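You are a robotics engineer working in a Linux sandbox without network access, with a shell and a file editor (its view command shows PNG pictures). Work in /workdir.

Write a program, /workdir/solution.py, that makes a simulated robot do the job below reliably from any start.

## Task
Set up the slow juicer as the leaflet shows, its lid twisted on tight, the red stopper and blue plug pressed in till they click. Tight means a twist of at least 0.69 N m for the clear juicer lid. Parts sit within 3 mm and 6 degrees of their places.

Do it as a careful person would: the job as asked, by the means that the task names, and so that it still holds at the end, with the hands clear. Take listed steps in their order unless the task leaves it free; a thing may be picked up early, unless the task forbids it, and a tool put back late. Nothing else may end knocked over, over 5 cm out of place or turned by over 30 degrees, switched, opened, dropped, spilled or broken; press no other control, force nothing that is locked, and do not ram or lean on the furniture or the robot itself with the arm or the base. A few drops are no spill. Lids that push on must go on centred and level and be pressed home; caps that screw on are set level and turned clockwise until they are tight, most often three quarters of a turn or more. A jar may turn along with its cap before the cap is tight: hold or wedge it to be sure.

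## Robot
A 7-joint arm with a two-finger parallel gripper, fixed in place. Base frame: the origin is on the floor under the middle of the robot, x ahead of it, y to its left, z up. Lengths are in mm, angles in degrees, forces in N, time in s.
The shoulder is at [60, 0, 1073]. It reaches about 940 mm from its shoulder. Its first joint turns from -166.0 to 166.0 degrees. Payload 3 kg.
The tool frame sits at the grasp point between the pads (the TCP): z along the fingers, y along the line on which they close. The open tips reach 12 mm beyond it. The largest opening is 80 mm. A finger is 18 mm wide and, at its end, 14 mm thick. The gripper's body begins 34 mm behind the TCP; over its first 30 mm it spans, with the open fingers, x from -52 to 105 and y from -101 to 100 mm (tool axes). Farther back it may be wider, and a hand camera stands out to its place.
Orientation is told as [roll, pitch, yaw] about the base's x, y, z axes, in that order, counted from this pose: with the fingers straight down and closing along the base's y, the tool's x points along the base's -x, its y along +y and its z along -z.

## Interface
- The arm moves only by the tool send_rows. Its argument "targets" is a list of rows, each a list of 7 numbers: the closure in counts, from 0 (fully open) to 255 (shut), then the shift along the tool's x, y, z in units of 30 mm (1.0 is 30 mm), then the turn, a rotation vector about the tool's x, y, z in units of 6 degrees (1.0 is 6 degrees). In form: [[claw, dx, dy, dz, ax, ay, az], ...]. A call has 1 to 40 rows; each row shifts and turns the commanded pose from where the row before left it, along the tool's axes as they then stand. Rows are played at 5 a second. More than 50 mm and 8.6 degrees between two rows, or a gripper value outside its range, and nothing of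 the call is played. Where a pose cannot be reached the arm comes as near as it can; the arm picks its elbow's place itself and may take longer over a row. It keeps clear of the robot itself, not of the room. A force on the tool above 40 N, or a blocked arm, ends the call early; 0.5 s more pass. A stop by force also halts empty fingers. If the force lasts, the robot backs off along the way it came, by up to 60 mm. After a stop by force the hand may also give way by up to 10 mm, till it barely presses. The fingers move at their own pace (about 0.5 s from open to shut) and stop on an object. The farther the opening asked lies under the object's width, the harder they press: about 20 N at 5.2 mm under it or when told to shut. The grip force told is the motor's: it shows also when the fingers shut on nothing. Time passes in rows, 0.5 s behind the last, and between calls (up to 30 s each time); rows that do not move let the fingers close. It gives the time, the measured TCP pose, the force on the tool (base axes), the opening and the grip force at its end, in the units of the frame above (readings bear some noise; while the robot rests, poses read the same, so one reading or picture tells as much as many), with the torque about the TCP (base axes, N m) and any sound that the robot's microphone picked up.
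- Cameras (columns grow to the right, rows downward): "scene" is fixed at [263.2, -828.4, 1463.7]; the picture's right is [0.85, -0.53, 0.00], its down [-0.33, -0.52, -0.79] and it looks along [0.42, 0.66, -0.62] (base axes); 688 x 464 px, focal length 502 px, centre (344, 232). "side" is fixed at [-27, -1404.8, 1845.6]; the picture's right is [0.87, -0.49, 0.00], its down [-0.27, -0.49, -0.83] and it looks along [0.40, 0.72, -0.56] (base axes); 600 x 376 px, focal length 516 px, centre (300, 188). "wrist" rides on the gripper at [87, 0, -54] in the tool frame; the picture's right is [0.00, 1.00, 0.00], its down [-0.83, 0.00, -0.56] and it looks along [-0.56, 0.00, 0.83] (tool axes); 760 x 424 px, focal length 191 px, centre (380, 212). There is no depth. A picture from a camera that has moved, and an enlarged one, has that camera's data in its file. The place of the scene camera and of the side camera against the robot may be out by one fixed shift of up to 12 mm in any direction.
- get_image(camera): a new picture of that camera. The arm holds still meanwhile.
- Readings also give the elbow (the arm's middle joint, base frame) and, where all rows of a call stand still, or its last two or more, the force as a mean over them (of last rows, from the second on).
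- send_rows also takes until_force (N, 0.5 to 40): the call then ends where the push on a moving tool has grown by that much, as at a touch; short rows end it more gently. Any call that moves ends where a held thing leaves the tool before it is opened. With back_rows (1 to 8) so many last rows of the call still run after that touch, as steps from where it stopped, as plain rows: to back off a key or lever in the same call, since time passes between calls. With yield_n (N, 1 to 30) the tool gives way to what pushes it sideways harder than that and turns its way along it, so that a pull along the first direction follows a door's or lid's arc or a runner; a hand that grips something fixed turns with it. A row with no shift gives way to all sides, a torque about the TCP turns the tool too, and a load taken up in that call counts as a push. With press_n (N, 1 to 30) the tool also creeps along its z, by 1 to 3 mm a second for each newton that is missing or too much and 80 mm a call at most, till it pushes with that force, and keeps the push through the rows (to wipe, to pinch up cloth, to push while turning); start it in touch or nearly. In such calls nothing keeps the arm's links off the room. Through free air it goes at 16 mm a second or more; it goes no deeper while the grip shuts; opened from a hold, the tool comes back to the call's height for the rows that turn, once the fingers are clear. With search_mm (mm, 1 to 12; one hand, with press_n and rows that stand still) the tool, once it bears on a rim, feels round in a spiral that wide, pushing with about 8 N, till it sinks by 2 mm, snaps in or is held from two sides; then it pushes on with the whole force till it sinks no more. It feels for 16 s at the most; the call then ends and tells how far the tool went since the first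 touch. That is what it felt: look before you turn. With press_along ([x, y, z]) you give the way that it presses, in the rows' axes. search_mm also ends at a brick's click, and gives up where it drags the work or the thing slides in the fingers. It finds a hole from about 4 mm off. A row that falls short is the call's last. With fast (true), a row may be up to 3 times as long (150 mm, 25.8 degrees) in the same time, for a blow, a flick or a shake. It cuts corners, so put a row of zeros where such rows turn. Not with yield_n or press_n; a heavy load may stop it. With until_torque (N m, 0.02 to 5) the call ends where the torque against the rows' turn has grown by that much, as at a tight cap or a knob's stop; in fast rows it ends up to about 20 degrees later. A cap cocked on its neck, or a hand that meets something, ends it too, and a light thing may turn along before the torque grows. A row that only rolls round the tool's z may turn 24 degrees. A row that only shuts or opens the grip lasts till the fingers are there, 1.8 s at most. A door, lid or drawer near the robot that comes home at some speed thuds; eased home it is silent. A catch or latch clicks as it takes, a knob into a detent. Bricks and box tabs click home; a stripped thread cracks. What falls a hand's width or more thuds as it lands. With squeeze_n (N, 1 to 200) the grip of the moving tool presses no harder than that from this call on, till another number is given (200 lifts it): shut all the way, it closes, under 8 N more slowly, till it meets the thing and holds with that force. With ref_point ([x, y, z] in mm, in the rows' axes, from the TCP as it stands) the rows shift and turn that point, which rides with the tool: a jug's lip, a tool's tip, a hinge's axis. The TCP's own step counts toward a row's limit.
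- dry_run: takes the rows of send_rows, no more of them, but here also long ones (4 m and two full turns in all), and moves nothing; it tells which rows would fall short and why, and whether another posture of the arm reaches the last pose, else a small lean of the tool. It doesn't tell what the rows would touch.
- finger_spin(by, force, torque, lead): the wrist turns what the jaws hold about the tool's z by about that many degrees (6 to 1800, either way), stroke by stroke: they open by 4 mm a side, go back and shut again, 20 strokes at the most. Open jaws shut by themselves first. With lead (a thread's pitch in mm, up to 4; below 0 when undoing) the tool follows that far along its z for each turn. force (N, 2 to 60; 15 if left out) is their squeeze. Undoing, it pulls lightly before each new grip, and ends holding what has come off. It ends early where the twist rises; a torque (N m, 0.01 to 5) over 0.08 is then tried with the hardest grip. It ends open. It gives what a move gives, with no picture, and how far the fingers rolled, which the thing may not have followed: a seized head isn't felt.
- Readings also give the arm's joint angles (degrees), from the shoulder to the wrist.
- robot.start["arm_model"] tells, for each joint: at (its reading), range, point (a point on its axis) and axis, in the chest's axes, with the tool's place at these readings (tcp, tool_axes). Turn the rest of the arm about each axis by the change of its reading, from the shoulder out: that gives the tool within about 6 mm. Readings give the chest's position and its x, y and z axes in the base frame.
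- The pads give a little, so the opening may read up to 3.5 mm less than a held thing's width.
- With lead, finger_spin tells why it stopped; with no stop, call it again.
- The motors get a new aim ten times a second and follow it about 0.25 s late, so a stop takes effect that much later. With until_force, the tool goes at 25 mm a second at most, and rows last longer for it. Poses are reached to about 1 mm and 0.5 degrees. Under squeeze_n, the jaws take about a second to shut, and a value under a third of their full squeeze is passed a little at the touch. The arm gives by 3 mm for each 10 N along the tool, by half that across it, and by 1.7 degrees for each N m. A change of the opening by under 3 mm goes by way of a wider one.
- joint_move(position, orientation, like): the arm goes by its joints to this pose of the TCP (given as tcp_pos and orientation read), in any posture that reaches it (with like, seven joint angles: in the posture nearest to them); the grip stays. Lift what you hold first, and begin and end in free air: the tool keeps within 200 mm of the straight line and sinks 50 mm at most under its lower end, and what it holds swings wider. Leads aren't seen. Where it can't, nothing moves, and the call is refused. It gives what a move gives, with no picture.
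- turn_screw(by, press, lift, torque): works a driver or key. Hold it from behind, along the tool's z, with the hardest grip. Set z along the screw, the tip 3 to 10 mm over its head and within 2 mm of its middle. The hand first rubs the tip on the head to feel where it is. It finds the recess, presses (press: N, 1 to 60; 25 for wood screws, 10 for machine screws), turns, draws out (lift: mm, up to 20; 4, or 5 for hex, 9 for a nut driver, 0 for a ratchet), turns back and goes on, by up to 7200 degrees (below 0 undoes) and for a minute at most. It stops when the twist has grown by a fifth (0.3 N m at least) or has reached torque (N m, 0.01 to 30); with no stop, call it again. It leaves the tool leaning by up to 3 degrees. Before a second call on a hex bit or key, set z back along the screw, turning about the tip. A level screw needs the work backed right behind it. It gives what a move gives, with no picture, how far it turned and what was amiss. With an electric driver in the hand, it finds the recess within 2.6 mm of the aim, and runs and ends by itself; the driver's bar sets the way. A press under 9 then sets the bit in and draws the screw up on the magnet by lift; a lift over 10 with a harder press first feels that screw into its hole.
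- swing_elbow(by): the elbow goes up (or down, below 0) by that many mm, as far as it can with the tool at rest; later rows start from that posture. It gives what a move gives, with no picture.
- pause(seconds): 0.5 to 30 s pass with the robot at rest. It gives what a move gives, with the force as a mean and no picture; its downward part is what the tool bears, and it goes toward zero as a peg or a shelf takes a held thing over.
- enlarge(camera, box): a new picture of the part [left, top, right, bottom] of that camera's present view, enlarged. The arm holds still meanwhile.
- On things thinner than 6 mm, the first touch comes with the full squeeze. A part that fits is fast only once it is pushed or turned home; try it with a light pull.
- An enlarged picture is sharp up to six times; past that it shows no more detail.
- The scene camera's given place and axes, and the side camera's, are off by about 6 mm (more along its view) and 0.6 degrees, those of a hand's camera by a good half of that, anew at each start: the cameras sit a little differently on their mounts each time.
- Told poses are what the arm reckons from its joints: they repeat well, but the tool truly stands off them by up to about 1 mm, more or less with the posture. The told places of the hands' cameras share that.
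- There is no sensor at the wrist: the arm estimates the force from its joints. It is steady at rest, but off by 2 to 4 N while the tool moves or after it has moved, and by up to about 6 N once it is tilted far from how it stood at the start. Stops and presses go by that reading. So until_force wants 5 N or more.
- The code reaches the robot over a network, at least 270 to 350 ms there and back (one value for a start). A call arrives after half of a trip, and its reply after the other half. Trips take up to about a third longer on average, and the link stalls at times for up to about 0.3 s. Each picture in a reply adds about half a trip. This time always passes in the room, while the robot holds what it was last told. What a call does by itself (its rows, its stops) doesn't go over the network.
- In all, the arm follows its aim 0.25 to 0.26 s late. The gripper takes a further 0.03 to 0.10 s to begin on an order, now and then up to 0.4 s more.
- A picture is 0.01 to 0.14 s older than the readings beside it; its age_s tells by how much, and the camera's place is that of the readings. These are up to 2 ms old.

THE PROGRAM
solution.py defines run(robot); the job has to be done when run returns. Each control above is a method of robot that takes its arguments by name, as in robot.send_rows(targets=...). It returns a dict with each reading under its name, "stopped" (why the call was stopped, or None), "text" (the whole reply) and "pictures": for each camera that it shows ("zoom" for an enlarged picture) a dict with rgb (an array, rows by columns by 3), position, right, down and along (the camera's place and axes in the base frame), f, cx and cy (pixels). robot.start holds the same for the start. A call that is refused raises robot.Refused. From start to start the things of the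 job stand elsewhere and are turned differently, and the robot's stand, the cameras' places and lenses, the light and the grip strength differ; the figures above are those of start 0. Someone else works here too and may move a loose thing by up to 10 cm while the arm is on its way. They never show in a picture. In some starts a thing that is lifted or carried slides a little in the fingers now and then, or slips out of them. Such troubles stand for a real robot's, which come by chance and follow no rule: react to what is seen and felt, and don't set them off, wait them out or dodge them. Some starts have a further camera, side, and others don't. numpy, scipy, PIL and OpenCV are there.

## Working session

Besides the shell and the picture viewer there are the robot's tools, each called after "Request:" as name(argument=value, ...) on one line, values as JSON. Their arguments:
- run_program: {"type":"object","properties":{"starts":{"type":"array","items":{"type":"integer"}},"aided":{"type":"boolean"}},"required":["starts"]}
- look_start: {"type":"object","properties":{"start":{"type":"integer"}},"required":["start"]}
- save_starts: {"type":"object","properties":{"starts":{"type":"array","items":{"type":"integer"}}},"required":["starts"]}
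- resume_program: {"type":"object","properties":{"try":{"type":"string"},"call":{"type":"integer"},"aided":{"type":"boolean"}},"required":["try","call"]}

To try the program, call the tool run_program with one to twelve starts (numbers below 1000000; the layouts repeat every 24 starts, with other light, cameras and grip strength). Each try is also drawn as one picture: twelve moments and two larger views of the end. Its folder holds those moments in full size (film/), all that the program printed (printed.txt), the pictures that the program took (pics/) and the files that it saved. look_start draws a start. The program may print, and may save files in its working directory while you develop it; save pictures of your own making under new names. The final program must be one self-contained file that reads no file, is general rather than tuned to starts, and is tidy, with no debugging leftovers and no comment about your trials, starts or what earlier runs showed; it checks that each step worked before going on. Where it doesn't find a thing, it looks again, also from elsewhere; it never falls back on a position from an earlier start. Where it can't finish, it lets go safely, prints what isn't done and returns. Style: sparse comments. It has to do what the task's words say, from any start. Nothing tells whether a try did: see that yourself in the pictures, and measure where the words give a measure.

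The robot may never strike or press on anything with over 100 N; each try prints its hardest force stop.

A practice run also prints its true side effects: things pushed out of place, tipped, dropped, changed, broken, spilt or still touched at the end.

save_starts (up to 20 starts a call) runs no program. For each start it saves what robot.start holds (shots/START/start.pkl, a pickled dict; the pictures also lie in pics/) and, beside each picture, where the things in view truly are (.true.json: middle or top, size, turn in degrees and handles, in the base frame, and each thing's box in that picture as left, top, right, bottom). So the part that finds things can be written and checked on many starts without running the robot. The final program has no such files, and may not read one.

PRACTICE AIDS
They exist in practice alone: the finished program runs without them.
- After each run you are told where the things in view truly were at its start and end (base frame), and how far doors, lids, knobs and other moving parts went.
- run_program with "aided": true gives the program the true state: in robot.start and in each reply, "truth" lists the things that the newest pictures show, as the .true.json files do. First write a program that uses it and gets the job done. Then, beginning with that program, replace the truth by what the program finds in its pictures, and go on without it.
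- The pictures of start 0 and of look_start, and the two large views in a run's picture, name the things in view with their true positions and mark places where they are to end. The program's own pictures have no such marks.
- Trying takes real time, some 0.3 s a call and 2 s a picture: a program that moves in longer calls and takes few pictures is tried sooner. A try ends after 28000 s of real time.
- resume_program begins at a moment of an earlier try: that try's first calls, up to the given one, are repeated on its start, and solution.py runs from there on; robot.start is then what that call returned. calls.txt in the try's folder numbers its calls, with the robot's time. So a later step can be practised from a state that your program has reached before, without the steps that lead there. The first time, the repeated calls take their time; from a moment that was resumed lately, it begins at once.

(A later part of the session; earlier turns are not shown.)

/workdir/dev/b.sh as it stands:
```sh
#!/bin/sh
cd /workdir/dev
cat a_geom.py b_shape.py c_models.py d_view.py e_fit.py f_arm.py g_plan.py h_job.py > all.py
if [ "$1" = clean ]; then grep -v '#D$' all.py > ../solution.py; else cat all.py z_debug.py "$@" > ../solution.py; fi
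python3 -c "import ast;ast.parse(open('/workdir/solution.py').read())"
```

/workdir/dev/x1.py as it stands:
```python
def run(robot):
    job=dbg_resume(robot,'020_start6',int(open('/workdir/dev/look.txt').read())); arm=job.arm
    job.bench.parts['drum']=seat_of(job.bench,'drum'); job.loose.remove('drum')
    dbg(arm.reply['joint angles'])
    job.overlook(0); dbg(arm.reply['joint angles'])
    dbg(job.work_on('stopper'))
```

```bash
cd /workdir && cat dev/h_job.py
```

```text
# ---------------------------------------------------------------- the job

FINDING_ORDER = ["brush", "hopper", "sieve", "strainer", "auger", "seal", "plug", "stopper", "wiper", "lid", "drum",
                 "pulp beaker", "pusher", "juice beaker"]
LID_TRAVEL, LID_TORQUES = 2.3, (0.95, 0.85, 0.75, 0.75)
PROBES = ((0, 0), (2.5, 0), (-2.5, 0), (0, 2.5), (0, -2.5), (5, 0), (-5, 0))


class Trouble(Exception):
    """A step did not go as planned and may be tried again."""


class Stuck(Exception):
    """The job cannot go on."""


def facing(point, distance, yaw, lean=(0, 0), off=15):
    """A tool pose whose camera sees a point from a distance, off degrees from the way of the fingers."""
    tool = aimed((0, 0, 0), yaw, lean)
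    ray = np.array([-np.sin(np.radians(off)), 0, np.cos(np.radians(off))])
    return moved(tool, point - tool[:3, :3] @ (distance * ray + MOUNT[:3, 3]))


def around(shape, pose, margin):
    cloud = apply(pose, shape.hull)
    return (cloud[:, None] + margin * np.vstack([np.eye(3), -np.eye(3)])).reshape(-1, 3)


def mismatch(shape, a, b):
    """How many mm and degrees two poses of a shape differ by; a round shape's spin does not count."""
    spin = abs(wrap(heading((inv(a) @ b)[:3, 0]), shape.period)) if shape.period else 0
    return norm(apply(a, shape.middle) - apply(b, shape.middle)), max(angle(a[:3, 2], b[:3, 2]), spin)


class Eyes:
    """Moves the hand about the bench and keeps track of what is where."""

    def __init__(self, robot):
        self.robot, self.arm, self.bench = robot, Arm(robot), None
        self.loose, self.held, self.in_hand, self.touched = list(PARTS), None, None, False
        self.last_seen, self.clues, self.handled = {}, [], None

    def look(self, points=None):
        view = self.arm.look(points)
        view.hand = [(hand_shape(self.arm.width), self.arm.tool)]
        dbg_meta(self, view)  #D
        return view

    def look_wide(self):
        view = View(self.robot.get_image(camera="wrist")["pictures"]["wrist"], self.arm.tool, self.arm.mount)
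        view.screens = view.hand = [(hand_shape(self.arm.width), self.arm.tool)]
        return view

    def travel(self, goal):
        load = self.held and (SHAPES[self.held], self.in_hand)
        arrived = self.arm.follow(plan_route(self.arm.tool, goal, Room(self.bench, self.held), self.arm.width, load))
        dbg("  travel err", dbg_pose(self.arm.tool, goal), "strain", float(strain(goal)), "elbow", np.array(self.arm.reply["elbow"]) - posture(self.arm.tool)[5], self.arm.reply["joint angles"])  #D
        if not arrived or norm(self.arm.tool[:3, 3] - goal[:3, 3]) > 8:
            raise Trouble("the arm did not get where it was sent")

    def approach(self, goal, slack=2.5):
        """Goes slowly to a pose among the parts."""
        if self.arm.feel(goal, 5, 9, slack) > slack + 1:
            raise Trouble("the hand met something on its way")

    def overlook(self, x, y=-100, height=330, yaw=0, points=None):
        """A picture of the bench from above a place in the base's frame."""
        base = self.bench.base
        self.travel(within_reach(aimed(apply(base, (np.clip(x, -430, 430), y, height)), heading(base[:3, 1]) + yaw), 22))
        self.arm.straighten()
        return self.look(points)

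    def spot_base(self):
        """A first pose of the base, from the start's pictures or else from a look round."""
        pictures = self.robot.start["pictures"]
        sets = [View(pictures["wrist"])], [View(p) for camera, p in pictures.items() if camera != "wrist"]
        for views in sets:
            yield find_base(views), sets[0] + sets[1]
        for way in (0, 45, -45):
            self.arm.go(aimed(apply(turn(EZ, way), (450, 0, 100)) + SHOULDER, way))
            views = [self.look_wide()]
            yield find_base(views), views

    def learn_bench(self):
        """Finds the base and calibrates the hand camera on it."""
        for fit, wide in self.spot_base():
            dbg("base guess", fit and fit.score)  #D
            if fit is None or fit.score < 0.25:
                continue
            self.bench = Bench(fit.pose, find_leaflet(fit.pose, wide).pose)
            outward, views = heading(fit.pose[:3, 3] - SHOULDER), []
            for yaw, distance, off in ((-95, 300, 12), (0, 260, 35), (95, 300, 12), (180, 300, 4)):
                self.travel(within_reach(facing(apply(fit.pose, 60 * EZ), distance, outward + yaw, off=off), 22))
                views.append(self.look(around(BASE, fit.pose, 10)))
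            base, mount = calibrate(fit.pose, MOUNT, views)
            dbg("base", base[:3, 3], heading(base[:3, 0]), "mount", mount[:3, 3], Fit(BASE, base, views, 1.5).scores)  #D
            if Fit(BASE, base, views, 1.5).score > 0.33:
                self.bench.base, self.arm.mount = base, mount
                return views
        raise Stuck("the motor base was not found")

    def survey(self):
        views = []
        for x in (-400, -200, 0, 200, 400):
            views.append(self.overlook(x))
            if x == 200:
                fit = find_leaflet(self.bench.base, [self.look_wide()])
                if fit.score > 0.3:
                    self.bench.leaflet = fit.pose
                dbg("leaflet", fit.score, dbg_pose(fit.pose, self.bench.base))  #D
        return views

    def locate(self, name, views, centre=None, half=150, needed=0.55):
        """Searches the pictures for a loose part, near a centre or everywhere, and notes its place."""
        shape, bench, usual = SHAPES[name], self.bench, PARTS[name].usual
        if centre is None:
            spots = apply(bench.base, [(x, y, 0) for x in range(-500, 501, 100) for y in range(-220, 200, 100)])
        else:
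            spots = centre + grid(half - 50, 100)
        known = bench.parts.get(name, bench.base @ BRUSH_STAND if name == "brush" else None)
        kept = None if known is None else Fit(shape, known, bench.screen(views, name), 3, RESTING)
        fits = [kept]
        if kept is None or kept.score < 0.55 * usual:
            fits.append(bench.search(name, views, spots, 50))
            if name == self.handled:
                fits.append(self.fit_near(name, seat_of(bench, name), views))
            if max((f.score for f in fits if f), default=0) < 0.8 * usual:
                fits.append(bench.search(name, views, spots, 50, thorough=True))
        best = max((f for f in fits if f), default=None,
                   key=lambda f: f.score * (1.25 if f is kept else 1 if f.pose[2, 2] > 0.7 else 0.8))
        dbg("locate", name, [f and round(f.score, 2) for f in fits], best and dbg_pose(best.pose, bench.base))  #D
        if best is None or best.score < needed * usual:
            return False
        bench.parts[name] = best.pose
        return True

    def find_all(self, views):
        for name in FINDING_ORDER:
            if name not in self.bench.parts:
                self.locate(name, views)
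        for v in views[-5:]: dbg_view("survey", v, self.bench.things())  #D

    def lose(self, name, spot, clues=()):
        self.bench.parts.pop(name, None)
        self.last_seen[name], self.clues = spot, list(clues)

    def find(self, name):
        """Looks for a part whose place is not known: near where it was, then everywhere, then from elsewhere."""
        spot, views = self.last_seen.pop(name, None), self.clues
        self.clues = []
        if spot is not None:
            x = self.bench.local(spot)[0]
            views += [self.overlook(x - 90), self.overlook(x + 90)]
            if self.locate(name, views, spot, needed=0.75):
                return
        views += self.survey()
        if self.locate(name, views, needed=0.7):
            return
        views += [self.overlook(x, -60, 300, 80 * np.sign(x)) for x in (400, 150, -150, -400)]
        if not self.locate(name, views):
            raise Stuck(f"the {name} was not found")

    def review(self, name):
        """Looks over a part's surroundings and notes what has been moved since it was last seen."""
        bench = self.bench
        x = bench.local(bench.parts[name][:3, 3])[0]
        views, doubtful = [self.overlook(x)], []
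        for other in self.loose:
            if other != "brush" and other in bench.parts and abs(bench.local(bench.parts[other][:3, 3])[0] - x) < 280:
                fit = Fit(SHAPES[other], bench.parts[other], bench.screen(views, other), 3, RESTING)
                dbg("    check", other, fit.score / PARTS[other].usual, fit.seen[0])  #D
                if fit.seen[0] > 0.6 and fit.score < 0.55 * PARTS[other].usual:
                    doubtful.append(other)
        if doubtful:
            views.append(self.overlook(x - 150 * np.sign(x)))
            for other in doubtful:
                self.locate(other, views, bench.parts[other][:3, 3], needed=0.7)
            dbg_view("review", views[0], bench.things())  #D

    def confirm(self, name, views, reach):
        """Refines a loose part's pose, if the newest picture bears it out."""
        shape, pose = SHAPES[name], self.bench.parts[name]
        standing = name == "brush" and pose[2, 2] > 0.95
        fit = Fit(shape, pose, self.bench.screen(views, name), reach, RESTING if standing else None)
        fit = self.bench.settle(shape, fit, views)
        dbg("  confirm", name, fit.scores / PARTS[name].usual, fit.seen, dbg_pose(fit.pose, pose)); dbg_view(name, views[-1], [(shape, fit.pose)])  #D
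        if fit.seen[-1] > 0.25 and fit.scores[-1] < 0.62 * PARTS[name].usual:
            self.lose(name, pose[:3, 3], views[-1:])
            raise Trouble(f"the {name} is not where it was")
        self.bench.parts[name] = fit.pose
        if max(mismatch(shape, fit.pose, pose)) > 8:
            raise Trouble(f"the {name} has shifted")

    def see_in_hand(self, view):
        """Notes how the held part lies in the fingers, which it may have slid in."""
        shape, tool = SHAPES[self.held], self.arm.tool
        pose, views = tool @ self.in_hand, self.bench.screen([view], self.held)
        lever = tool[:3, 3] - apply(pose, shape.middle)
        kept = Fit(shape, pose, views, 3, springs([2, 0.5, 2], [2, 4, 2], tool[:3, :3], lever))
        offsets, options = grid(18, 2)[:, [0, 2, 1]] @ tool[:3, :3].T, []
        for tilt in range(-36, 37, 4):
            option = tool @ turn(EY, tilt) @ self.in_hand
            scores = rough_scores(shape, option, offsets, views, 1.5)
            options.append((scores.max(), moved(option, offsets[scores.argmax()])))
        fits = [Fit(shape, option, views, 3, springs([5, 0.7, 5], [3, 8, 3], tool[:3, :3], lever))
                for _, option in sorted(options, key=lambda o: -o[0])[:3]]
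        slid = max(fits, key=lambda f: f.score)
        best = slid if slid.score > 1.15 * kept.score + 0.03 else kept
        dbg("  in hand", kept.score, slid.score, best.seen, "tool", inv(tool)[:3, :3] @ (best.pose - pose)[:3, 3], dbg_pose(best.pose, pose), "SLID" * (best is slid))  #D
        self.in_hand = inv(tool) @ best.pose

    def see_brush_tip(self, view):
        """Notes how the brush has slid along itself or, once a touch has told that, swung in the fingers."""
        tool = self.arm.tool
        front = 3.6 * unit(apply(inv(tool @ self.in_hand), view.eye) * [1, 1, 0])
        heights = np.arange(-7.75, 8, 0.5)

        def worth(in_hand):
            rows, columns, _ = view.cells(apply(tool @ in_hand, front + heights[:, None] * EZ))
            return view.colour("orange")[rows, columns] @ np.sign(heights) / len(heights)
        steps = sorted(np.arange(-25, 25, 0.25), key=abs)
        best = max((turn(EY, s) @ self.in_hand if self.touched else self.in_hand @ shift(z=s) for s in steps), key=worth)
        dbg("  tip", self.touched, worth(best), dbg_pose(best, self.in_hand))  #D
        if worth(best) > 0.3:
            self.in_hand = best

    def brush_beside_socket(self):
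        """True if the brush's handle shows in front of its socket."""
        seat = seat_of(self.bench, "brush")
        view = self.look(around(SHAPES["brush"], seat, 10))
        rows, columns, _ = view.cells(apply(seat, np.arange(6, 18)[:, None] * EZ))
        dbg("  beside", view.colour("orange")[rows, columns].mean())  #D
        return view.colour("orange")[rows, columns].mean() > 0.5

    def see_host(self, name, view):
        """The small shift of a part's host against its noted pose, as seen from close by."""
        host, bench = PARTS[name].host, self.bench
        shape, pose = (BASE, bench.base) if host == "base" else (SHAPES[host], bench.parts[host])
        bench.screen([view], host, name, also=[(SHAPES[name], self.arm.tool @ self.in_hand)])
        fit = Fit(shape, pose, [view], 2, springs([0.6, 0.6, 0.1], [0.1, 0.1, 0.3]))
        dbg("  host", fit.score, fit.seen, dbg_pose(fit.pose, pose)); dbg_view(name + " hover", view, [(shape, fit.pose), (SHAPES[name], self.arm.tool @ self.in_hand)])  #D
        return fit.pose @ inv(pose)

    def fit_near(self, name, seat, views):
        """The best fit of a part that may also be perched over its seat."""
        shape, options = SHAPES[name], []
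        fit = Fit(shape, seat, views, 3, springs(0.7, 5, lever=-shape.middle) if name == "brush" else springs(5, 5))
        offsets = np.vstack([grid(8, 4) + z * EZ for z in range(0, PARTS[name].entry + 6, 3)])
        for lean in [np.eye(4)] + [turn(axis, tilt) for axis in ring(1, 8) for tilt in (8, 18)]:
            scores = rough_scores(shape, seat @ lean, offsets, views, 2.0)
            options.append((scores.max(), moved(seat @ lean, offsets[scores.argmax()])))
        other = max((Fit(shape, pose, views, 4) for _, pose in sorted(options, key=lambda o: -o[0])[:4]),
                    key=lambda f: f.score)
        return other if other.score > (1.6 if name == "brush" else 1.15) * fit.score else fit

    def see_seated(self, name, seat, most_mm=3.2, most_degrees=5.5):
        """True if a part sits in its seat, looking also from elsewhere if in doubt; its pose is noted as seen."""
        shape, bench, usual = SHAPES[name], self.bench, PARTS[name].usual
        views = bench.screen([self.look(around(shape, seat, 14))], name)
        fit = Fit(shape, seat, views, 3, springs(5, 5))
        mm, degrees = mismatch(shape, fit.pose, seat)
        dbg("  seated", name, fit.score / usual, fit.seen, dbg_pose(fit.pose, seat)); dbg_view(name + " seated", views[0], [(shape, fit.pose)])  #D
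        if mm > 0.7 * most_mm or degrees > 0.65 * most_degrees or fit.score < 0.75 * usual or name == "brush":
            views.append(self.overlook(1.6 * bench.local(seat[:3, 3])[0], points=around(shape, seat, 25)))
            fit = self.fit_near(name, seat, bench.screen(views, name))
            mm, degrees = mismatch(shape, fit.pose, seat)
            dbg("  seated again", name, fit.scores / usual, dbg_pose(fit.pose, seat)); dbg_view(name + " again", views[1], [(shape, fit.pose)])  #D
        if fit.seen.max() > 0.25 and fit.score < 0.45 * usual:
            self.lose(name, seat[:3, 3], views)
            return False
        if mm > most_mm or degrees > most_degrees:
            bench.parts[name] = fit.pose
            return False
        spin = heading((inv(seat) @ fit.pose)[:3, 0]) if shape.period else 0
        bench.parts[name] = moved(seat, (fit.pose - seat)[:3, 3] * [1, 1, 0]) @ turn(EZ, spin)
        return True


class Job(Eyes):
    """Takes the parts one by one and seats them."""

    def check_grip(self, width):
        if self.arm.width < max(width - 6, 1.2):
            name, self.held = self.held, None
            self.lose(name, self.arm.tool[:3, 3])
            raise Trouble(f"the {name} is not in the fingers")

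    def take(self, move):
        name, arm, bench, hold = move.name, self.arm, self.bench, move.hold
        shape, back = SHAPES[name], hold.pose @ shift(z=-45)
        near = bench.parts[name] @ back
        arm.set_claw(move.opening)
        self.travel(within_reach(moved(near, max(BOARD + 150 - near[2, 3], 40) * EZ)))
        views = [self.look(around(shape, bench.parts[name], 40))]
        self.confirm(name, views, 4)
        bench.failed[name] = [*bench.failed.get(name, ()), bench.parts[name] @ hold.pose]
        self.approach(bench.parts[name] @ back, 6)
        views.append(self.look(around(shape, bench.parts[name], 10)))
        self.confirm(name, views, 3)
        grasp = bench.parts[name] @ hold.pose
        arm.go(grasp @ shift(z=-35))
        self.approach(grasp)
        dbg("  grasp err", dbg_pose(arm.tool, grasp))  #D
        self.in_hand = inv(arm.tool) @ bench.parts[name]
        self.in_hand = shift(y=-(self.in_hand @ hold.pose)[1, 3]) @ self.in_hand
        arm.grip(0)
        if abs(arm.width - hold.width + 1) > 4 or arm.width < 1.2:
            arm.grip(move.opening)
            raise Trouble(f"the fingers did not close well on the {name}")
        self.held, self.handled, self.touched = name, name if move.final else None, False
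        arm.heard = ""
        bench.failed[name].pop()
        arm.go(moved(arm.tool, 35 * EZ), 12)
        self.check_grip(hold.width)

    def hover(self, move):
        """Brings the held part over its goal, which is chosen anew if the part has slid."""
        name, arm, bench, shape = move.name, self.arm, self.bench, SHAPES[move.name]
        for _ in range(4):
            above = moved(move.goal, (PARTS[name].entry * move.final + 15) * EZ)
            try:
                self.travel(above @ inv(self.in_hand))
            finally:
                self.check_grip(move.hold.width)
            view = self.look(np.vstack([around(shape, above, 14), around(shape, move.goal, 15)]))
            (self.see_brush_tip if name == "brush" else self.see_in_hand)(view)
            pose = arm.tool @ self.in_hand
            if norm((pose - above)[:2, 3]) < 5 and mismatch(shape, pose, above)[1] < 4:
                return move, self.see_host(name, view) @ move.goal if move.final else move.goal
            hold = Hold(inv(self.in_hand), move.hold.width)
            again = plan_drop(bench, name, hold, None if move.final else [move.goal])
            move = again if again.name else self.way_to_park(hold)
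        raise Trouble(f"the {name} does not stay put in the fingers")

    def way_to_park(self, hold):
        spots = open_spots(self.bench, self.held)
        move = plan_drop(self.bench, self.held, hold, spots)
        if not move.name:
            move = plan_drop(self.bench, self.held, hold, laid_down(self.held, spots))
        if not move.name:
            carried = (self.arm.tool @ self.in_hand)[:3, :3]
            low = (SHAPES[self.held].hull @ carried.T)[:, 2].min()
            move = Move(0, self.held, hold, 80, frame(carried, spots[0][:3, 3] - low * EZ))
        return move

    def insert(self, name, goal, probes):
        """Lowers the held part into its seat, trying to the sides if it bears on something higher up."""
        arm, entry, slack = self.arm, PARTS[name].entry, 12 if name == "brush" else 4.5
        across = turn(EZ, heading(arm.tool[:3, 1]) - 90)[:3, :2]
        for probe in probes:
            end = moved(goal @ inv(self.in_hand), across @ probe)
            over = moved(end, (entry + 5) * EZ)
            arm.go(moved(arm.tool, max(over[2, 3] - arm.tool[2, 3], 0) * EZ), 10)
            arm.go(over, 10)
            left = arm.feel(moved(end, -slack * EZ), 2, 7, 2 * slack) - slack
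            dbg("  down", probe, dbg_pose(arm.tool @ self.in_hand, goal))  #D
            if name == "auger" and slack < left < 20:
                left = self.wiggle_down(end)
            if name == "brush" and (left > slack or self.brush_beside_socket()):
                self.in_hand, self.touched = self.in_hand @ shift(z=(entry if left > slack else -2) - left), True
            elif left < slack or arm.width < 1.2:
                return True
        return False

    def wiggle_down(self, end):
        """Turns the auger to and fro under a light push until its bore takes the shaft; gives the mm still to go."""
        arm = self.arm
        for degrees in (36, -72):
            axis = (arm.tool @ self.in_hand)[:3, 3]
            turns = [twisted(arm.tool, np.r_[0, 0, 0, np.radians(a) * EZ], axis) for a in np.linspace(0, degrees, 19)[1:]]
            arm.follow(turns, press_n=7, press_along=[float(v) for v in -arm.tool[2, :3]], until_torque=0.25)
            dbg("  wiggle", degrees, arm.tool[2, 3] - end[2, 3])  #D
            if arm.tool[2, 3] < end[2, 3] + 12:
                return arm.feel(moved(arm.tool, (end[2, 3] - 4 - arm.tool[2, 3]) * EZ), 2, 7, 6) - 4
        return arm.tool[2, 3] - end[2, 3]

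    def set_in(self, goal):
        """Stands a stopper in its socket, short of the click: a push that far out would tip the drum."""
        end = goal @ inv(self.in_hand)
        self.arm.go(moved(end, 14 * EZ), 5)
        self.arm.go(moved(end, 4 * EZ), 1.5, until_force=10)
        dbg("  set in", dbg_pose(self.arm.tool @ self.in_hand, goal))  #D
        return self.arm.tool[2, 3] < end[2, 3] + 9

    def press_home(self, name):
        """Presses a stopper in with one fingertip while the other keeps the drum from tipping."""
        arm, bench, seat = self.arm, self.bench, seat_of(self.bench, name)
        top, pairs, home = apply(seat, SHAPES[name].height * EZ), [], False
        for way in (-70, 70):
            rim = apply(bench.parts["drum"] @ turn(EZ, heading(PARTS[name].seat[:3, 3]) + way), (53, 0, 58))
            pairs += [(aimed((top + rim) / 2 + 12 * EZ, heading(rim - top) + flip), norm(rim - top) - 14)
                      for flip in (-90, 90)]
        room = Room(bench, name)
        end, opening = min(pairs, key=lambda p: strain(p[0]) - room.gaps(p[0][None], p[1])[0, 3:].min() / 20)
        arm.set_claw(opening)
        self.travel(moved(end, 25 * EZ))
        for force in (17, 24, 30):
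            if "snap" not in arm.heard:
                arm.go(moved(end, 9 * EZ), 8)
                arm.go(moved(end, -force * EZ), 1, until_force=force)
                home = arm.tool[2, 3] < end[2, 3] + 0.3
                dbg("  click", force, arm.heard, arm.tool[2, 3] - end[2, 3], arm.force)  #D
                arm.go(moved(end, 9 * EZ), 3)
        arm.go(moved(end, 40 * EZ), 15)
        bench.parts[name] = seat
        if not self.see_seated("drum", seat_of(bench, "drum")):
            self.loose.insert(0, "drum")
        return "snap" in arm.heard or home and self.see_seated(name, seat)

    def release(self, width):
        arm, name = self.arm, self.held
        self.bench.parts[name], self.held = arm.tool @ self.in_hand, None
        arm.grip(width + 8)
        arm.go(arm.tool @ shift(z=-45), 12)

    def put(self, move):
        """Carries out the second half of a move; True if the part now sits in its seat."""
        name, arm = move.name, self.arm
        for attempt in range(5):
            move, goal = self.hover(move)
            if not move.final:
                arm.feel(moved(goal @ inv(self.in_hand), -4 * EZ), 2, 6, 9)
                break
            done = self.set_in(goal) if PARTS[name].clicks else self.insert(name, goal, PROBES[:1 + 2 * attempt])
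            self.check_grip(move.hold.width)
            if done:
                break
            arm.go(moved(arm.tool, (goal[2, 3] + PARTS[name].entry + 15 - (arm.tool @ self.in_hand)[2, 3]) * EZ), 5)
            if attempt == 3:
                move = self.way_to_park(Hold(inv(self.in_hand), move.hold.width))
        self.check_grip(move.hold.width)
        self.release(move.hold.width)
        return move.final and self.finish(name, move.goal)

    def finish(self, name, seat):
        """Checks a part that has been let go at its seat and makes it fast; True if all is well."""
        if PARTS[name].clicks:
            standing = "snap" in self.arm.heard or self.see_seated(name, moved(seat, 4 * EZ), 6, 12)
            return standing and self.press_home(name)
        return self.see_seated(name, seat, 5 if name == "brush" else 3.2) and (name != "lid" or self.tighten_lid())

    def tighten_lid(self):
        """Turns the lid clockwise by its chute until the wrist feels the twist asked for."""
        arm, lid = self.arm, self.bench.parts["lid"]
        grasp = aimed(apply(lid, 78 * EZ), heading(lid[:3, 3] - SHOULDER) + 165)
        arm.set_claw(66)
        for torque in LID_TORQUES:
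            self.travel(grasp @ shift(z=-45))
            self.approach(grasp)
            arm.grip(0)
            arm.nudge(-1.5 * EZ)
            before, rest = arm.tool, arm.reply["torque"][2]
            arm.play([(0, 0, 0.1, 0, 0, 5)] * 40, until_torque=torque)
            tight = "torque" in str(arm.reply["stopped"])
            dbg("  twist", torque, tight, wrap(heading(before[:3, 0]) - heading(arm.tool[:3, 0]) - 150) + 150, arm.reply["torque"][2] - rest, arm.heard)  #D
            arm.grip(66)
            arm.go(arm.tool @ shift(z=-45), 12)
            if tight:
                return self.see_seated("lid", moved(lid, -LID_TRAVEL * EZ))
        raise Trouble("the lid does not get tight")

    def recover(self):
        """Frees the hand after a step has failed."""
        arm = self.arm
        with contextlib.suppress(Trouble, self.robot.Refused):
            if self.held:
                self.put(self.way_to_park(Hold(inv(self.in_hand), arm.width + 1)))
        if self.held:
            arm.feel(moved(arm.tool, (TABLE - arm.tool[2, 3]) * EZ), 5, 7, 1)
            self.release(arm.width)
        elif arm.tool[2, 3] < BOARD + 280:
            arm.go(arm.tool @ shift(z=-35), 10, until_force=15)

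    def work_on(self, name):
        """Makes one move toward seating a part; True once it is seated."""
        if name not in self.bench.parts:
            self.find(name)
            seat = seat_of(self.bench, name)
            if mismatch(SHAPES[name], self.bench.parts[name], seat)[0] < 8:
                return self.finish(name, seat)
        self.review(name)
        move = plan_next(self.bench, name, self.loose)
        dbg("MOVE", move.name, move.final, move.cost, move.name and angle(move.hold.pose[:3, 2], -EZ), move.opening, "t", _N[0])  #D
        if not move.name:
            self.lose(name, self.bench.parts[name][:3, 3])
            raise Trouble(f"the hand cannot get at the {name}")
        self.take(move)
        return self.put(move)

    def set_up(self):
        self.find_all(self.learn_bench() + self.survey())
        tries, reason = dict.fromkeys(PARTS, 0), None
        while self.loose:
            name = self.loose[0]
            tries[name] += 1
            if tries[name] > 8:
                raise Stuck(reason or f"the {name} does not go into its place")
            try:
                reason = None
                if self.work_on(name):
                    self.loose.remove(name)
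            except (Trouble, self.robot.Refused) as trouble:
                reason = str(trouble)
                dbg("TROUBLE", trouble, "t", _N[0])  #D
                self.recover()
        self.overlook(0)


def run(robot):
    job = Job(robot)
    try:
        job.set_up()
        print("The juicer is set up.")
    except (Stuck, Trouble, robot.Refused) as trouble:
        print(f"Stopped, as {trouble}. Not done: {', '.join(job.loose) or 'moving the hand clear'}.")
```

```bash
cd /workdir/dev && echo 28 > look.txt && ./b.sh x1.py && cat z_debug.py && cat s.py && cat l.sh
```

```text
_LOG=open('log.txt','w'); _SHOTS=[]; _N=[0]
np.set_printoptions(precision=1,suppress=True,linewidth=200)
def dbg(*a):
    print(*[round(float(x),2) if isinstance(x,(float,np.floating)) else x for x in a],file=_LOG,flush=True)
def dbg_reply(arm,r):
    _N[0]=r.get('t',0)
    extra=[l for l in r.get('text','').split('\n') if l.strip() and not any(l.startswith(k) for k in ('t:','tcp_pos','orientation','ft_force','torque:','grip_width','gripper_force','joint angles','elbow','chest','joints allow'))]
    dbg('    .',r.get('t'),'p',r['tcp_pos'],'F',r['ft_force'],'T',r.get('torque'),'w',r['grip_width'],r['gripper_force'],'|',' / '.join(extra)[:300])
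def dbg_pose(P,ref):
    q=inv(ref)@P
    return f"d={q[:3,3]} tilt={angle(q[:3,2],EZ):.1f} yaw={heading(q[:3,0]):.1f}"
def dbg_view(tag,v,items=()):
    import pickle
    im=v.rgb[:,:,::-1].copy()
    for sh,T in items:
        for p in v.edges(sh,T)[1]: cv2.circle(im,(int(p[0]*16),int(p[1]*16)),12,(0,255,0),-1,cv2.LINE_AA,4)
    n=f"v{len(_SHOTS):03d}_{tag.replace(' ','_')}"; _SHOTS.append(n)
    cv2.imwrite(n+'.jpg',im,[1,85])
    dbg('  view',n,'#',getattr(v,'number',None))
_META=[]
def dbg_meta(job,v):
    import pickle
    _META.append(dict(tool=v.tool,mount=job.arm.mount,f=v.f,cx=v.centre[0]+.5,cy=v.centre[1]+.5,width=job.arm.width,held=job.held,in_hand=job.in_hand,t=_N[0],
        base=job.bench and job.bench.base,leaflet=job.bench and job.bench.leaflet,parts=job.bench and dict(job.bench.parts),loose=list(job.loose)))
    pickle.dump(_META,open('meta.pkl','wb')); v.number=len(_META)-1
def dbg_resume(robot,run,k):
    import pickle
    m=pickle.load(open(f'/workdir/runs/{run}/meta.pkl','rb'))[k]
    job=Job(robot); job.bench=Bench(m['base'],m['leaflet'],m['parts']); job.arm.mount=m['mount']; job.loose=m['loose']
    job.held,job.in_hand=m['held'],m['in_hand']; job.arm.claw=255. if m['held'] else 255*(1-job.arm.width/80)
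    return job
def dbg_scene(robot,tag,point,half=60,cam='scene'):
    v=View(robot.get_image(camera=cam)['pictures'][cam]); x,y=v.project(np.array(point))[0]
    z=robot.enlarge(camera=cam,box=[int(x-half),int(y-half*.67),int(x+half),int(y+half*.67)])['pictures']['zoom']
    dbg_view(tag,View(z))
import sys,glob,re
def summary(run):
    L=[l.rstrip() for l in open(run+'/log.txt')]
    out=[]; cur=''
    for l in L:
        s=re.sub(r'\s+',' ',l.strip())
        if l.startswith('    . '):
            m=re.search(r'\| (.*)',s); x=m.group(1) if m else ''
            if 'stopped' in x and 'as much as was asked' not in x and 'torque' not in x and 'it sank' not in x or 'heard' in x and 'snap' not in x or 'short' in x: out.append('!'+s.split()[1]+' '+re.sub(r'stops so far.*? N / ','',x)[:90])
            continue
        if s.startswith('MOVE'):
            m=re.match(r'MOVE (.*) (True|False) (\S+) (\S+)',s); cur=m.group(1)
            out.append(('' if m.group(2)=='True' else '*')+cur[:5])
        elif s.startswith(('TROUBLE','not found','seated again','wiggle')): out.append('['+s[:90]+']')
        elif s.startswith('twist'): out.append('['+s+']')
        elif s.startswith('click'): out.append('['+s[:s.index('[')].strip()+']')
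        elif s.startswith('down') and (not s.startswith('down (0, 0)') or abs(float(re.search(r'(\S+) ?\] tilt',s).group(1)))>2.5): out.append('['+s+']')
        elif s.startswith(('tip','beside')): out.append('['+s+']')
        elif 'SLID' in s: out.append('['+s+']')
        elif s.startswith('locate') and cur: out.append('['+s+']')
    g=[float(m.group(1)) for l in L for m in [re.search(r' w \S+ (\S+) \|',l)] if m]
    print(run.split('/')[-1],'grip',max(g),' '.join(out).replace(' d=',' ').replace('tilt=','t').replace('yaw=','y'),'|',open(run+'/printed.txt').read()[-400:].strip())
if '-v' in sys.argv:
    k=sys.argv.index('-v'); run=glob.glob(f'/workdir/runs/{sys.argv[1]}*')[0]; t0,t1=map(float,sys.argv[k+1:k+3]); t=0
    for l in open(run+'/log.txt'):
        s=re.sub(r'\s+',' ',l.strip())
        if l.startswith('    . '):
            t=float(s.split()[1]); s=re.sub(r' T \[.*?\]','',s).replace('; the commanded pose now lies on the row\'s line, as far along as the tool got','').replace('the force on the tool changed by as much as was asked','force')
            s=re.sub(r'mean force: \[.*?\]','',s)
            if '-r' not in sys.argv: continue
        if t0<=t<=t1 and not s.startswith('check') : print(s[:230])
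else:
    for a in sys.argv[1:]:
        for run in sorted(glob.glob(f'/workdir/runs/{a}*')): summary(run)
#!/bin/sh
grep -v "travel err" | sed 's/; the commanded pose now.*//; s/the force on the tool changed by as much as was asked/force/; s/stops so far: [0-9]*, the hardest at [0-9]* N//; s/mean force: \[[^]]*\]//; s/^ *//' | cut -c1-${1:-190}
```

Request:
resume_program(try="020_start6", call=93)

```text
start 6: the program ran to its end; ended at 315 s after 26 calls; force stops 0; side effects: none; picture: runs/021_start6/film.png
truly, at the start (base frame, mm): clear juice beaker middle [286.0, 610.0, 791.0], turned 106.0 degrees; black pulp beaker middle [694.0, -30.0, 791.0], turned 48.0 degrees; green froth sieve middle [917.0, 22.0, 764.0], turned 132.0 degrees; clear juicing drum middle [450.0, 674.0, 790.0], turned 41.0 degrees; yellow shaft seal middle [648.0, 98.0, 768.0], turned -111.0 degrees; white wiper frame middle [204.0, 491.0, 794.0], turned -134.0 degrees; gold strainer basket middle [350.0, 432.0, 800.0], turned -45.0 degrees; brown auger middle [583.0, 161.0, 805.0], turned 153.0 degrees; red hopper middle [882.0, 126.0, 783.0], turned -45.0 degrees; black pusher middle [800.0, 8.0, 801.0], turned 118.0 degrees; orange cleaning brush middle [550.0, 211.0, 818.0], turned -45.0 degrees; clear juicer lid middle [740.0, 177.0, 810.0], turned -47.0 degrees; red spout stopper middle [402.0, 277.0, 774.0], turned 35.0 degrees; blue pulp plug middle [619.0, 232.0, 774.0], turned -155.0 degrees
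truly, at the end (base frame, mm): clear juice beaker middle [542.0, 445.0, 799.0], turned -165.0 degrees; black pulp beaker middle [686.0, 302.0, 799.0], turned 48.0 degrees; green froth sieve middle [542.0, 445.0, 824.0], turned 102.0 degrees; clear juicing drum middle [613.0, 374.0, 870.0], turned -45.0 degrees; yellow shaft seal middle [648.0, 98.0, 768.0], turned -111.0 degrees; white wiper frame middle [204.0, 491.0, 794.0], turned -134.0 degrees; gold strainer basket middle [350.0, 432.0, 800.0], turned -45.0 degrees; brown auger middle [583.0, 161.0, 805.0], turned 153.0 degrees; red hopper middle [882.0, 126.0, 783.0], turned -45.0 degrees; black pusher middle [800.0, 8.0, 801.0], turned 118.0 degrees; orange cleaning brush middle [550.0, 211.0, 818.0], turned -45.0 degrees; clear juicer lid middle [740.0, 177.0, 810.0], turned -47.0 degrees; red spout stopper middle [552.0, 436.0, 888.0], turned 76.0 degrees; blue pulp plug middle [619.0, 232.0, 774.0], turned -155.0 degrees; juicer motor base middle [614.0, 373.0, 820.0], turned -45.0 degrees; beige prep board middle [571.0, 331.0, 767.0], turned -45.0 degrees
```

```bash
cd /workdir && cat runs/021*/log.txt | cut -c1-260 | head -60
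```

```text
    . 266.9 p [565.3, 359.8, 932.6] F [-0.7, 1.6, 1.2] T [-0.16, -0.06, 0.03] w 11.8 0.1 | 1.37 times; it has an f, cx and cy of its own
[80.0, 31.0, -48.8, 109.8, 29.0, 52.1, -88.0]
    . 270.4 p [545.1, 302.9, 1092.1] F [-0.2, 1.6, 2.4] T [-0.12, -0.02, 0.04] w 11.8 0.0 | 
  travel err d=[-0.1  0.4 -0.1] tilt=0.0 yaw=-0.1 strain 0.0 elbow [-28.2  50.   -5.8] [104.2, 12.3, -76.5, 111.0, 13.0, 66.6, -22.5]
    . 273.6 p [545.6, 302.8, 1092.3] F [0.1, 1.8, 0.1] T [-0.14, 0.04, 0.02] w 11.8 0.0 | 
[37.9, 3.4, -6.2, 111.1, 0.7, 65.6, -13.8]
    . 275.9 p [486.1, 361.4, 1091.8] F [0.4, -0.5, 1.7] T [0.12, 0.02, 0.08] w 11.8 0.1 | 
  travel err d=[0.  0.6 0.2] tilt=0.3 yaw=-0.0 strain 0.0 elbow [0.2 0.1 0.3] [42.1, 1.0, -1.7, 114.3, -0.3, 64.6, -4.7]
    check stopper 0.86 1.0
    check plug 0.94 1.0
    check strainer 0.99 1.0
    check auger 0.8 0.91
MOVE stopper True 2.28 10.0 36 t 275.9
    . 279.9 p [406.3, 284.3, 912.1] F [1.2, 1.8, -0.1] T [-0.16, 0.06, 0.19] w 36.0 0.1 | 
  travel err d=[ 0.6  0.2 -0. ] tilt=0.4 yaw=-0.2 strain 0.0 elbow [ 0.6 -0.5  0.1] [36.1, 2.5, 4.4, 140.0, -5.8, 47.2, -20.5]
  confirm stopper [1.5] [1.] d=[-0.7 -0.3  0.1] tilt=0.2 yaw=-0.0
  view v000_stopper # 2
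    . 284.7 p [406.7, 285.5, 828.3] F [-0.5, 1.6, 2.1] T [-0.09, 0.01, 0.15] w 36.0 0.0 | 
  confirm stopper [1.5 1.5] [1. 1.] d=[ 0.1 -0.  -0. ] tilt=0.0 yaw=-0.0
  view v001_stopper # 3
    . 286.4 p [405.3, 283.2, 820.1] F [0.0, 1.0, -0.3] T [-0.05, 0.04, 0.08] w 36.0 0.1 | 
    . 288.9 p [402.1, 277.2, 784.2] F [0.0, 2.4, 0.9] T [-0.22, 0.05, 0.12] w 36.0 0.0 | 
  grasp err d=[0.6 0.2 0.8] tilt=0.2 yaw=-0.1
    . 290.1 p [402.1, 277.1, 784.3] F [-0.1, 2.6, 1.3] T [-0.22, 0.03, 0.1] w 16.7 39.9 | mean force: [-0.08, 2.5, 1.3]
    . 291.6 p [402.7, 277.4, 819.1] F [-1.5, 3.3, -1.2] T [-0.28, -0.08, 0.11] w 16.7 40.2 | 
    . 294.4 p [553.2, 436.1, 922.2] F [-0.2, 0.0, 2.5] T [0.08, 0.07, 0.1] w 16.7 40.1 | 
  travel err d=[-0.3  0.1 -1. ] tilt=0.3 yaw=0.2 strain 0.0 elbow [ 9.6 -9.7 -0.5] [37.9, 30.9, 6.5, 96.6, -14.4, 58.2, -53.3]
  in hand 0.71 0.71 [1.] tool [ 0.1 -0.1  0.2] d=[ 0.1 -0.1 -0.2] tilt=0.7 yaw=-0.0 
  host 0.36 [0.1] d=[ 0.1 -0.1 -0. ] tilt=0.0 yaw=-0.0
  view v002_stopper_hover # 4
    . 296.8 p [554.1, 435.6, 912.9] F [-0.3, 1.3, 1.8] T [-0.17, 0.08, 0.16] w 16.7 40.1 | 
    . 299.2 p [553.1, 435.4, 901.7] F [-1.2, 1.5, 2.7] T [-0.04, -0.05, 0.17] w 16.7 39.8 | 
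  set in d=[-0.5 -0.4  3.2] tilt=0.0 yaw=0.3
    . 300.6 p [553.1, 435.4, 901.8] F [-1.5, 1.6, 2.8] T [-0.05, -0.09, 0.19] w 25.7 0.0 | mean force: [-1.41, 1.63, 2.73]
    . 302.3 p [551.8, 443.5, 945.8] F [-0.7, -0.3, 0.9] T [0.04, 0.02, 0.05] w 25.7 0.1 | 
  seated stopper 1.39 [1.] d=[-0.5 -0.5 -2.6] tilt=0.2 yaw=0.0
  view v003_stopper_seated # 5
    . 304.9 p [595.8, 428.1, 937.4] F [0.1, -0.3, 2.5] T [-0.01, -0.02, 0.12] w 72.2 0.1 | 
  travel err d=[ 0.4 -0.1 -0.4] tilt=0.2 yaw=0.1 strain 0.0 elbow [ 7.7 -9.8 -0.9] [33.7, 32.0, 5.9, 93.1, -3.7, 55.3, -39.8]
    . 306.4 p [595.8, 429.2, 920.8] F [-0.2, -0.4, 2.7] T [-0.01, -0.01, 0.21] w 72.2 0.2 | 
    . 311.6 p [595.8, 429.8, 911.8] F [-1.0, -2.6, 3.9] T [0.25, 0.15, 0.09] w 72.2 0.3 | heard: snap / stopped in row 22: the force on the tool changed by as much as was asked; the commanded pose now lies on the row's line, as far along as the tool got
  click 17 snap -0.2 [-1.  -2.6  3.9]
    . 313.3 p [595.4, 427.7, 919.7] F [-1.5, -1.2, -1.9] T [0.13, -0.22, 0.03] w 72.2 0.1 | 
    . 314.7 p [596.1, 429.2, 952.2] F [0.4, -0.5, -0.1] T [0.08, 0.02, 0.1] w 72.2 0.0 | 
  seated drum 1.13 [1.] d=[ 0.1 -1.1 -0.6] tilt=0.2 yaw=-0.4
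  view v004_drum_seated # 6
True
```

```bash
cd /workdir/dev && ./b.sh
```

```text
(no output)
```

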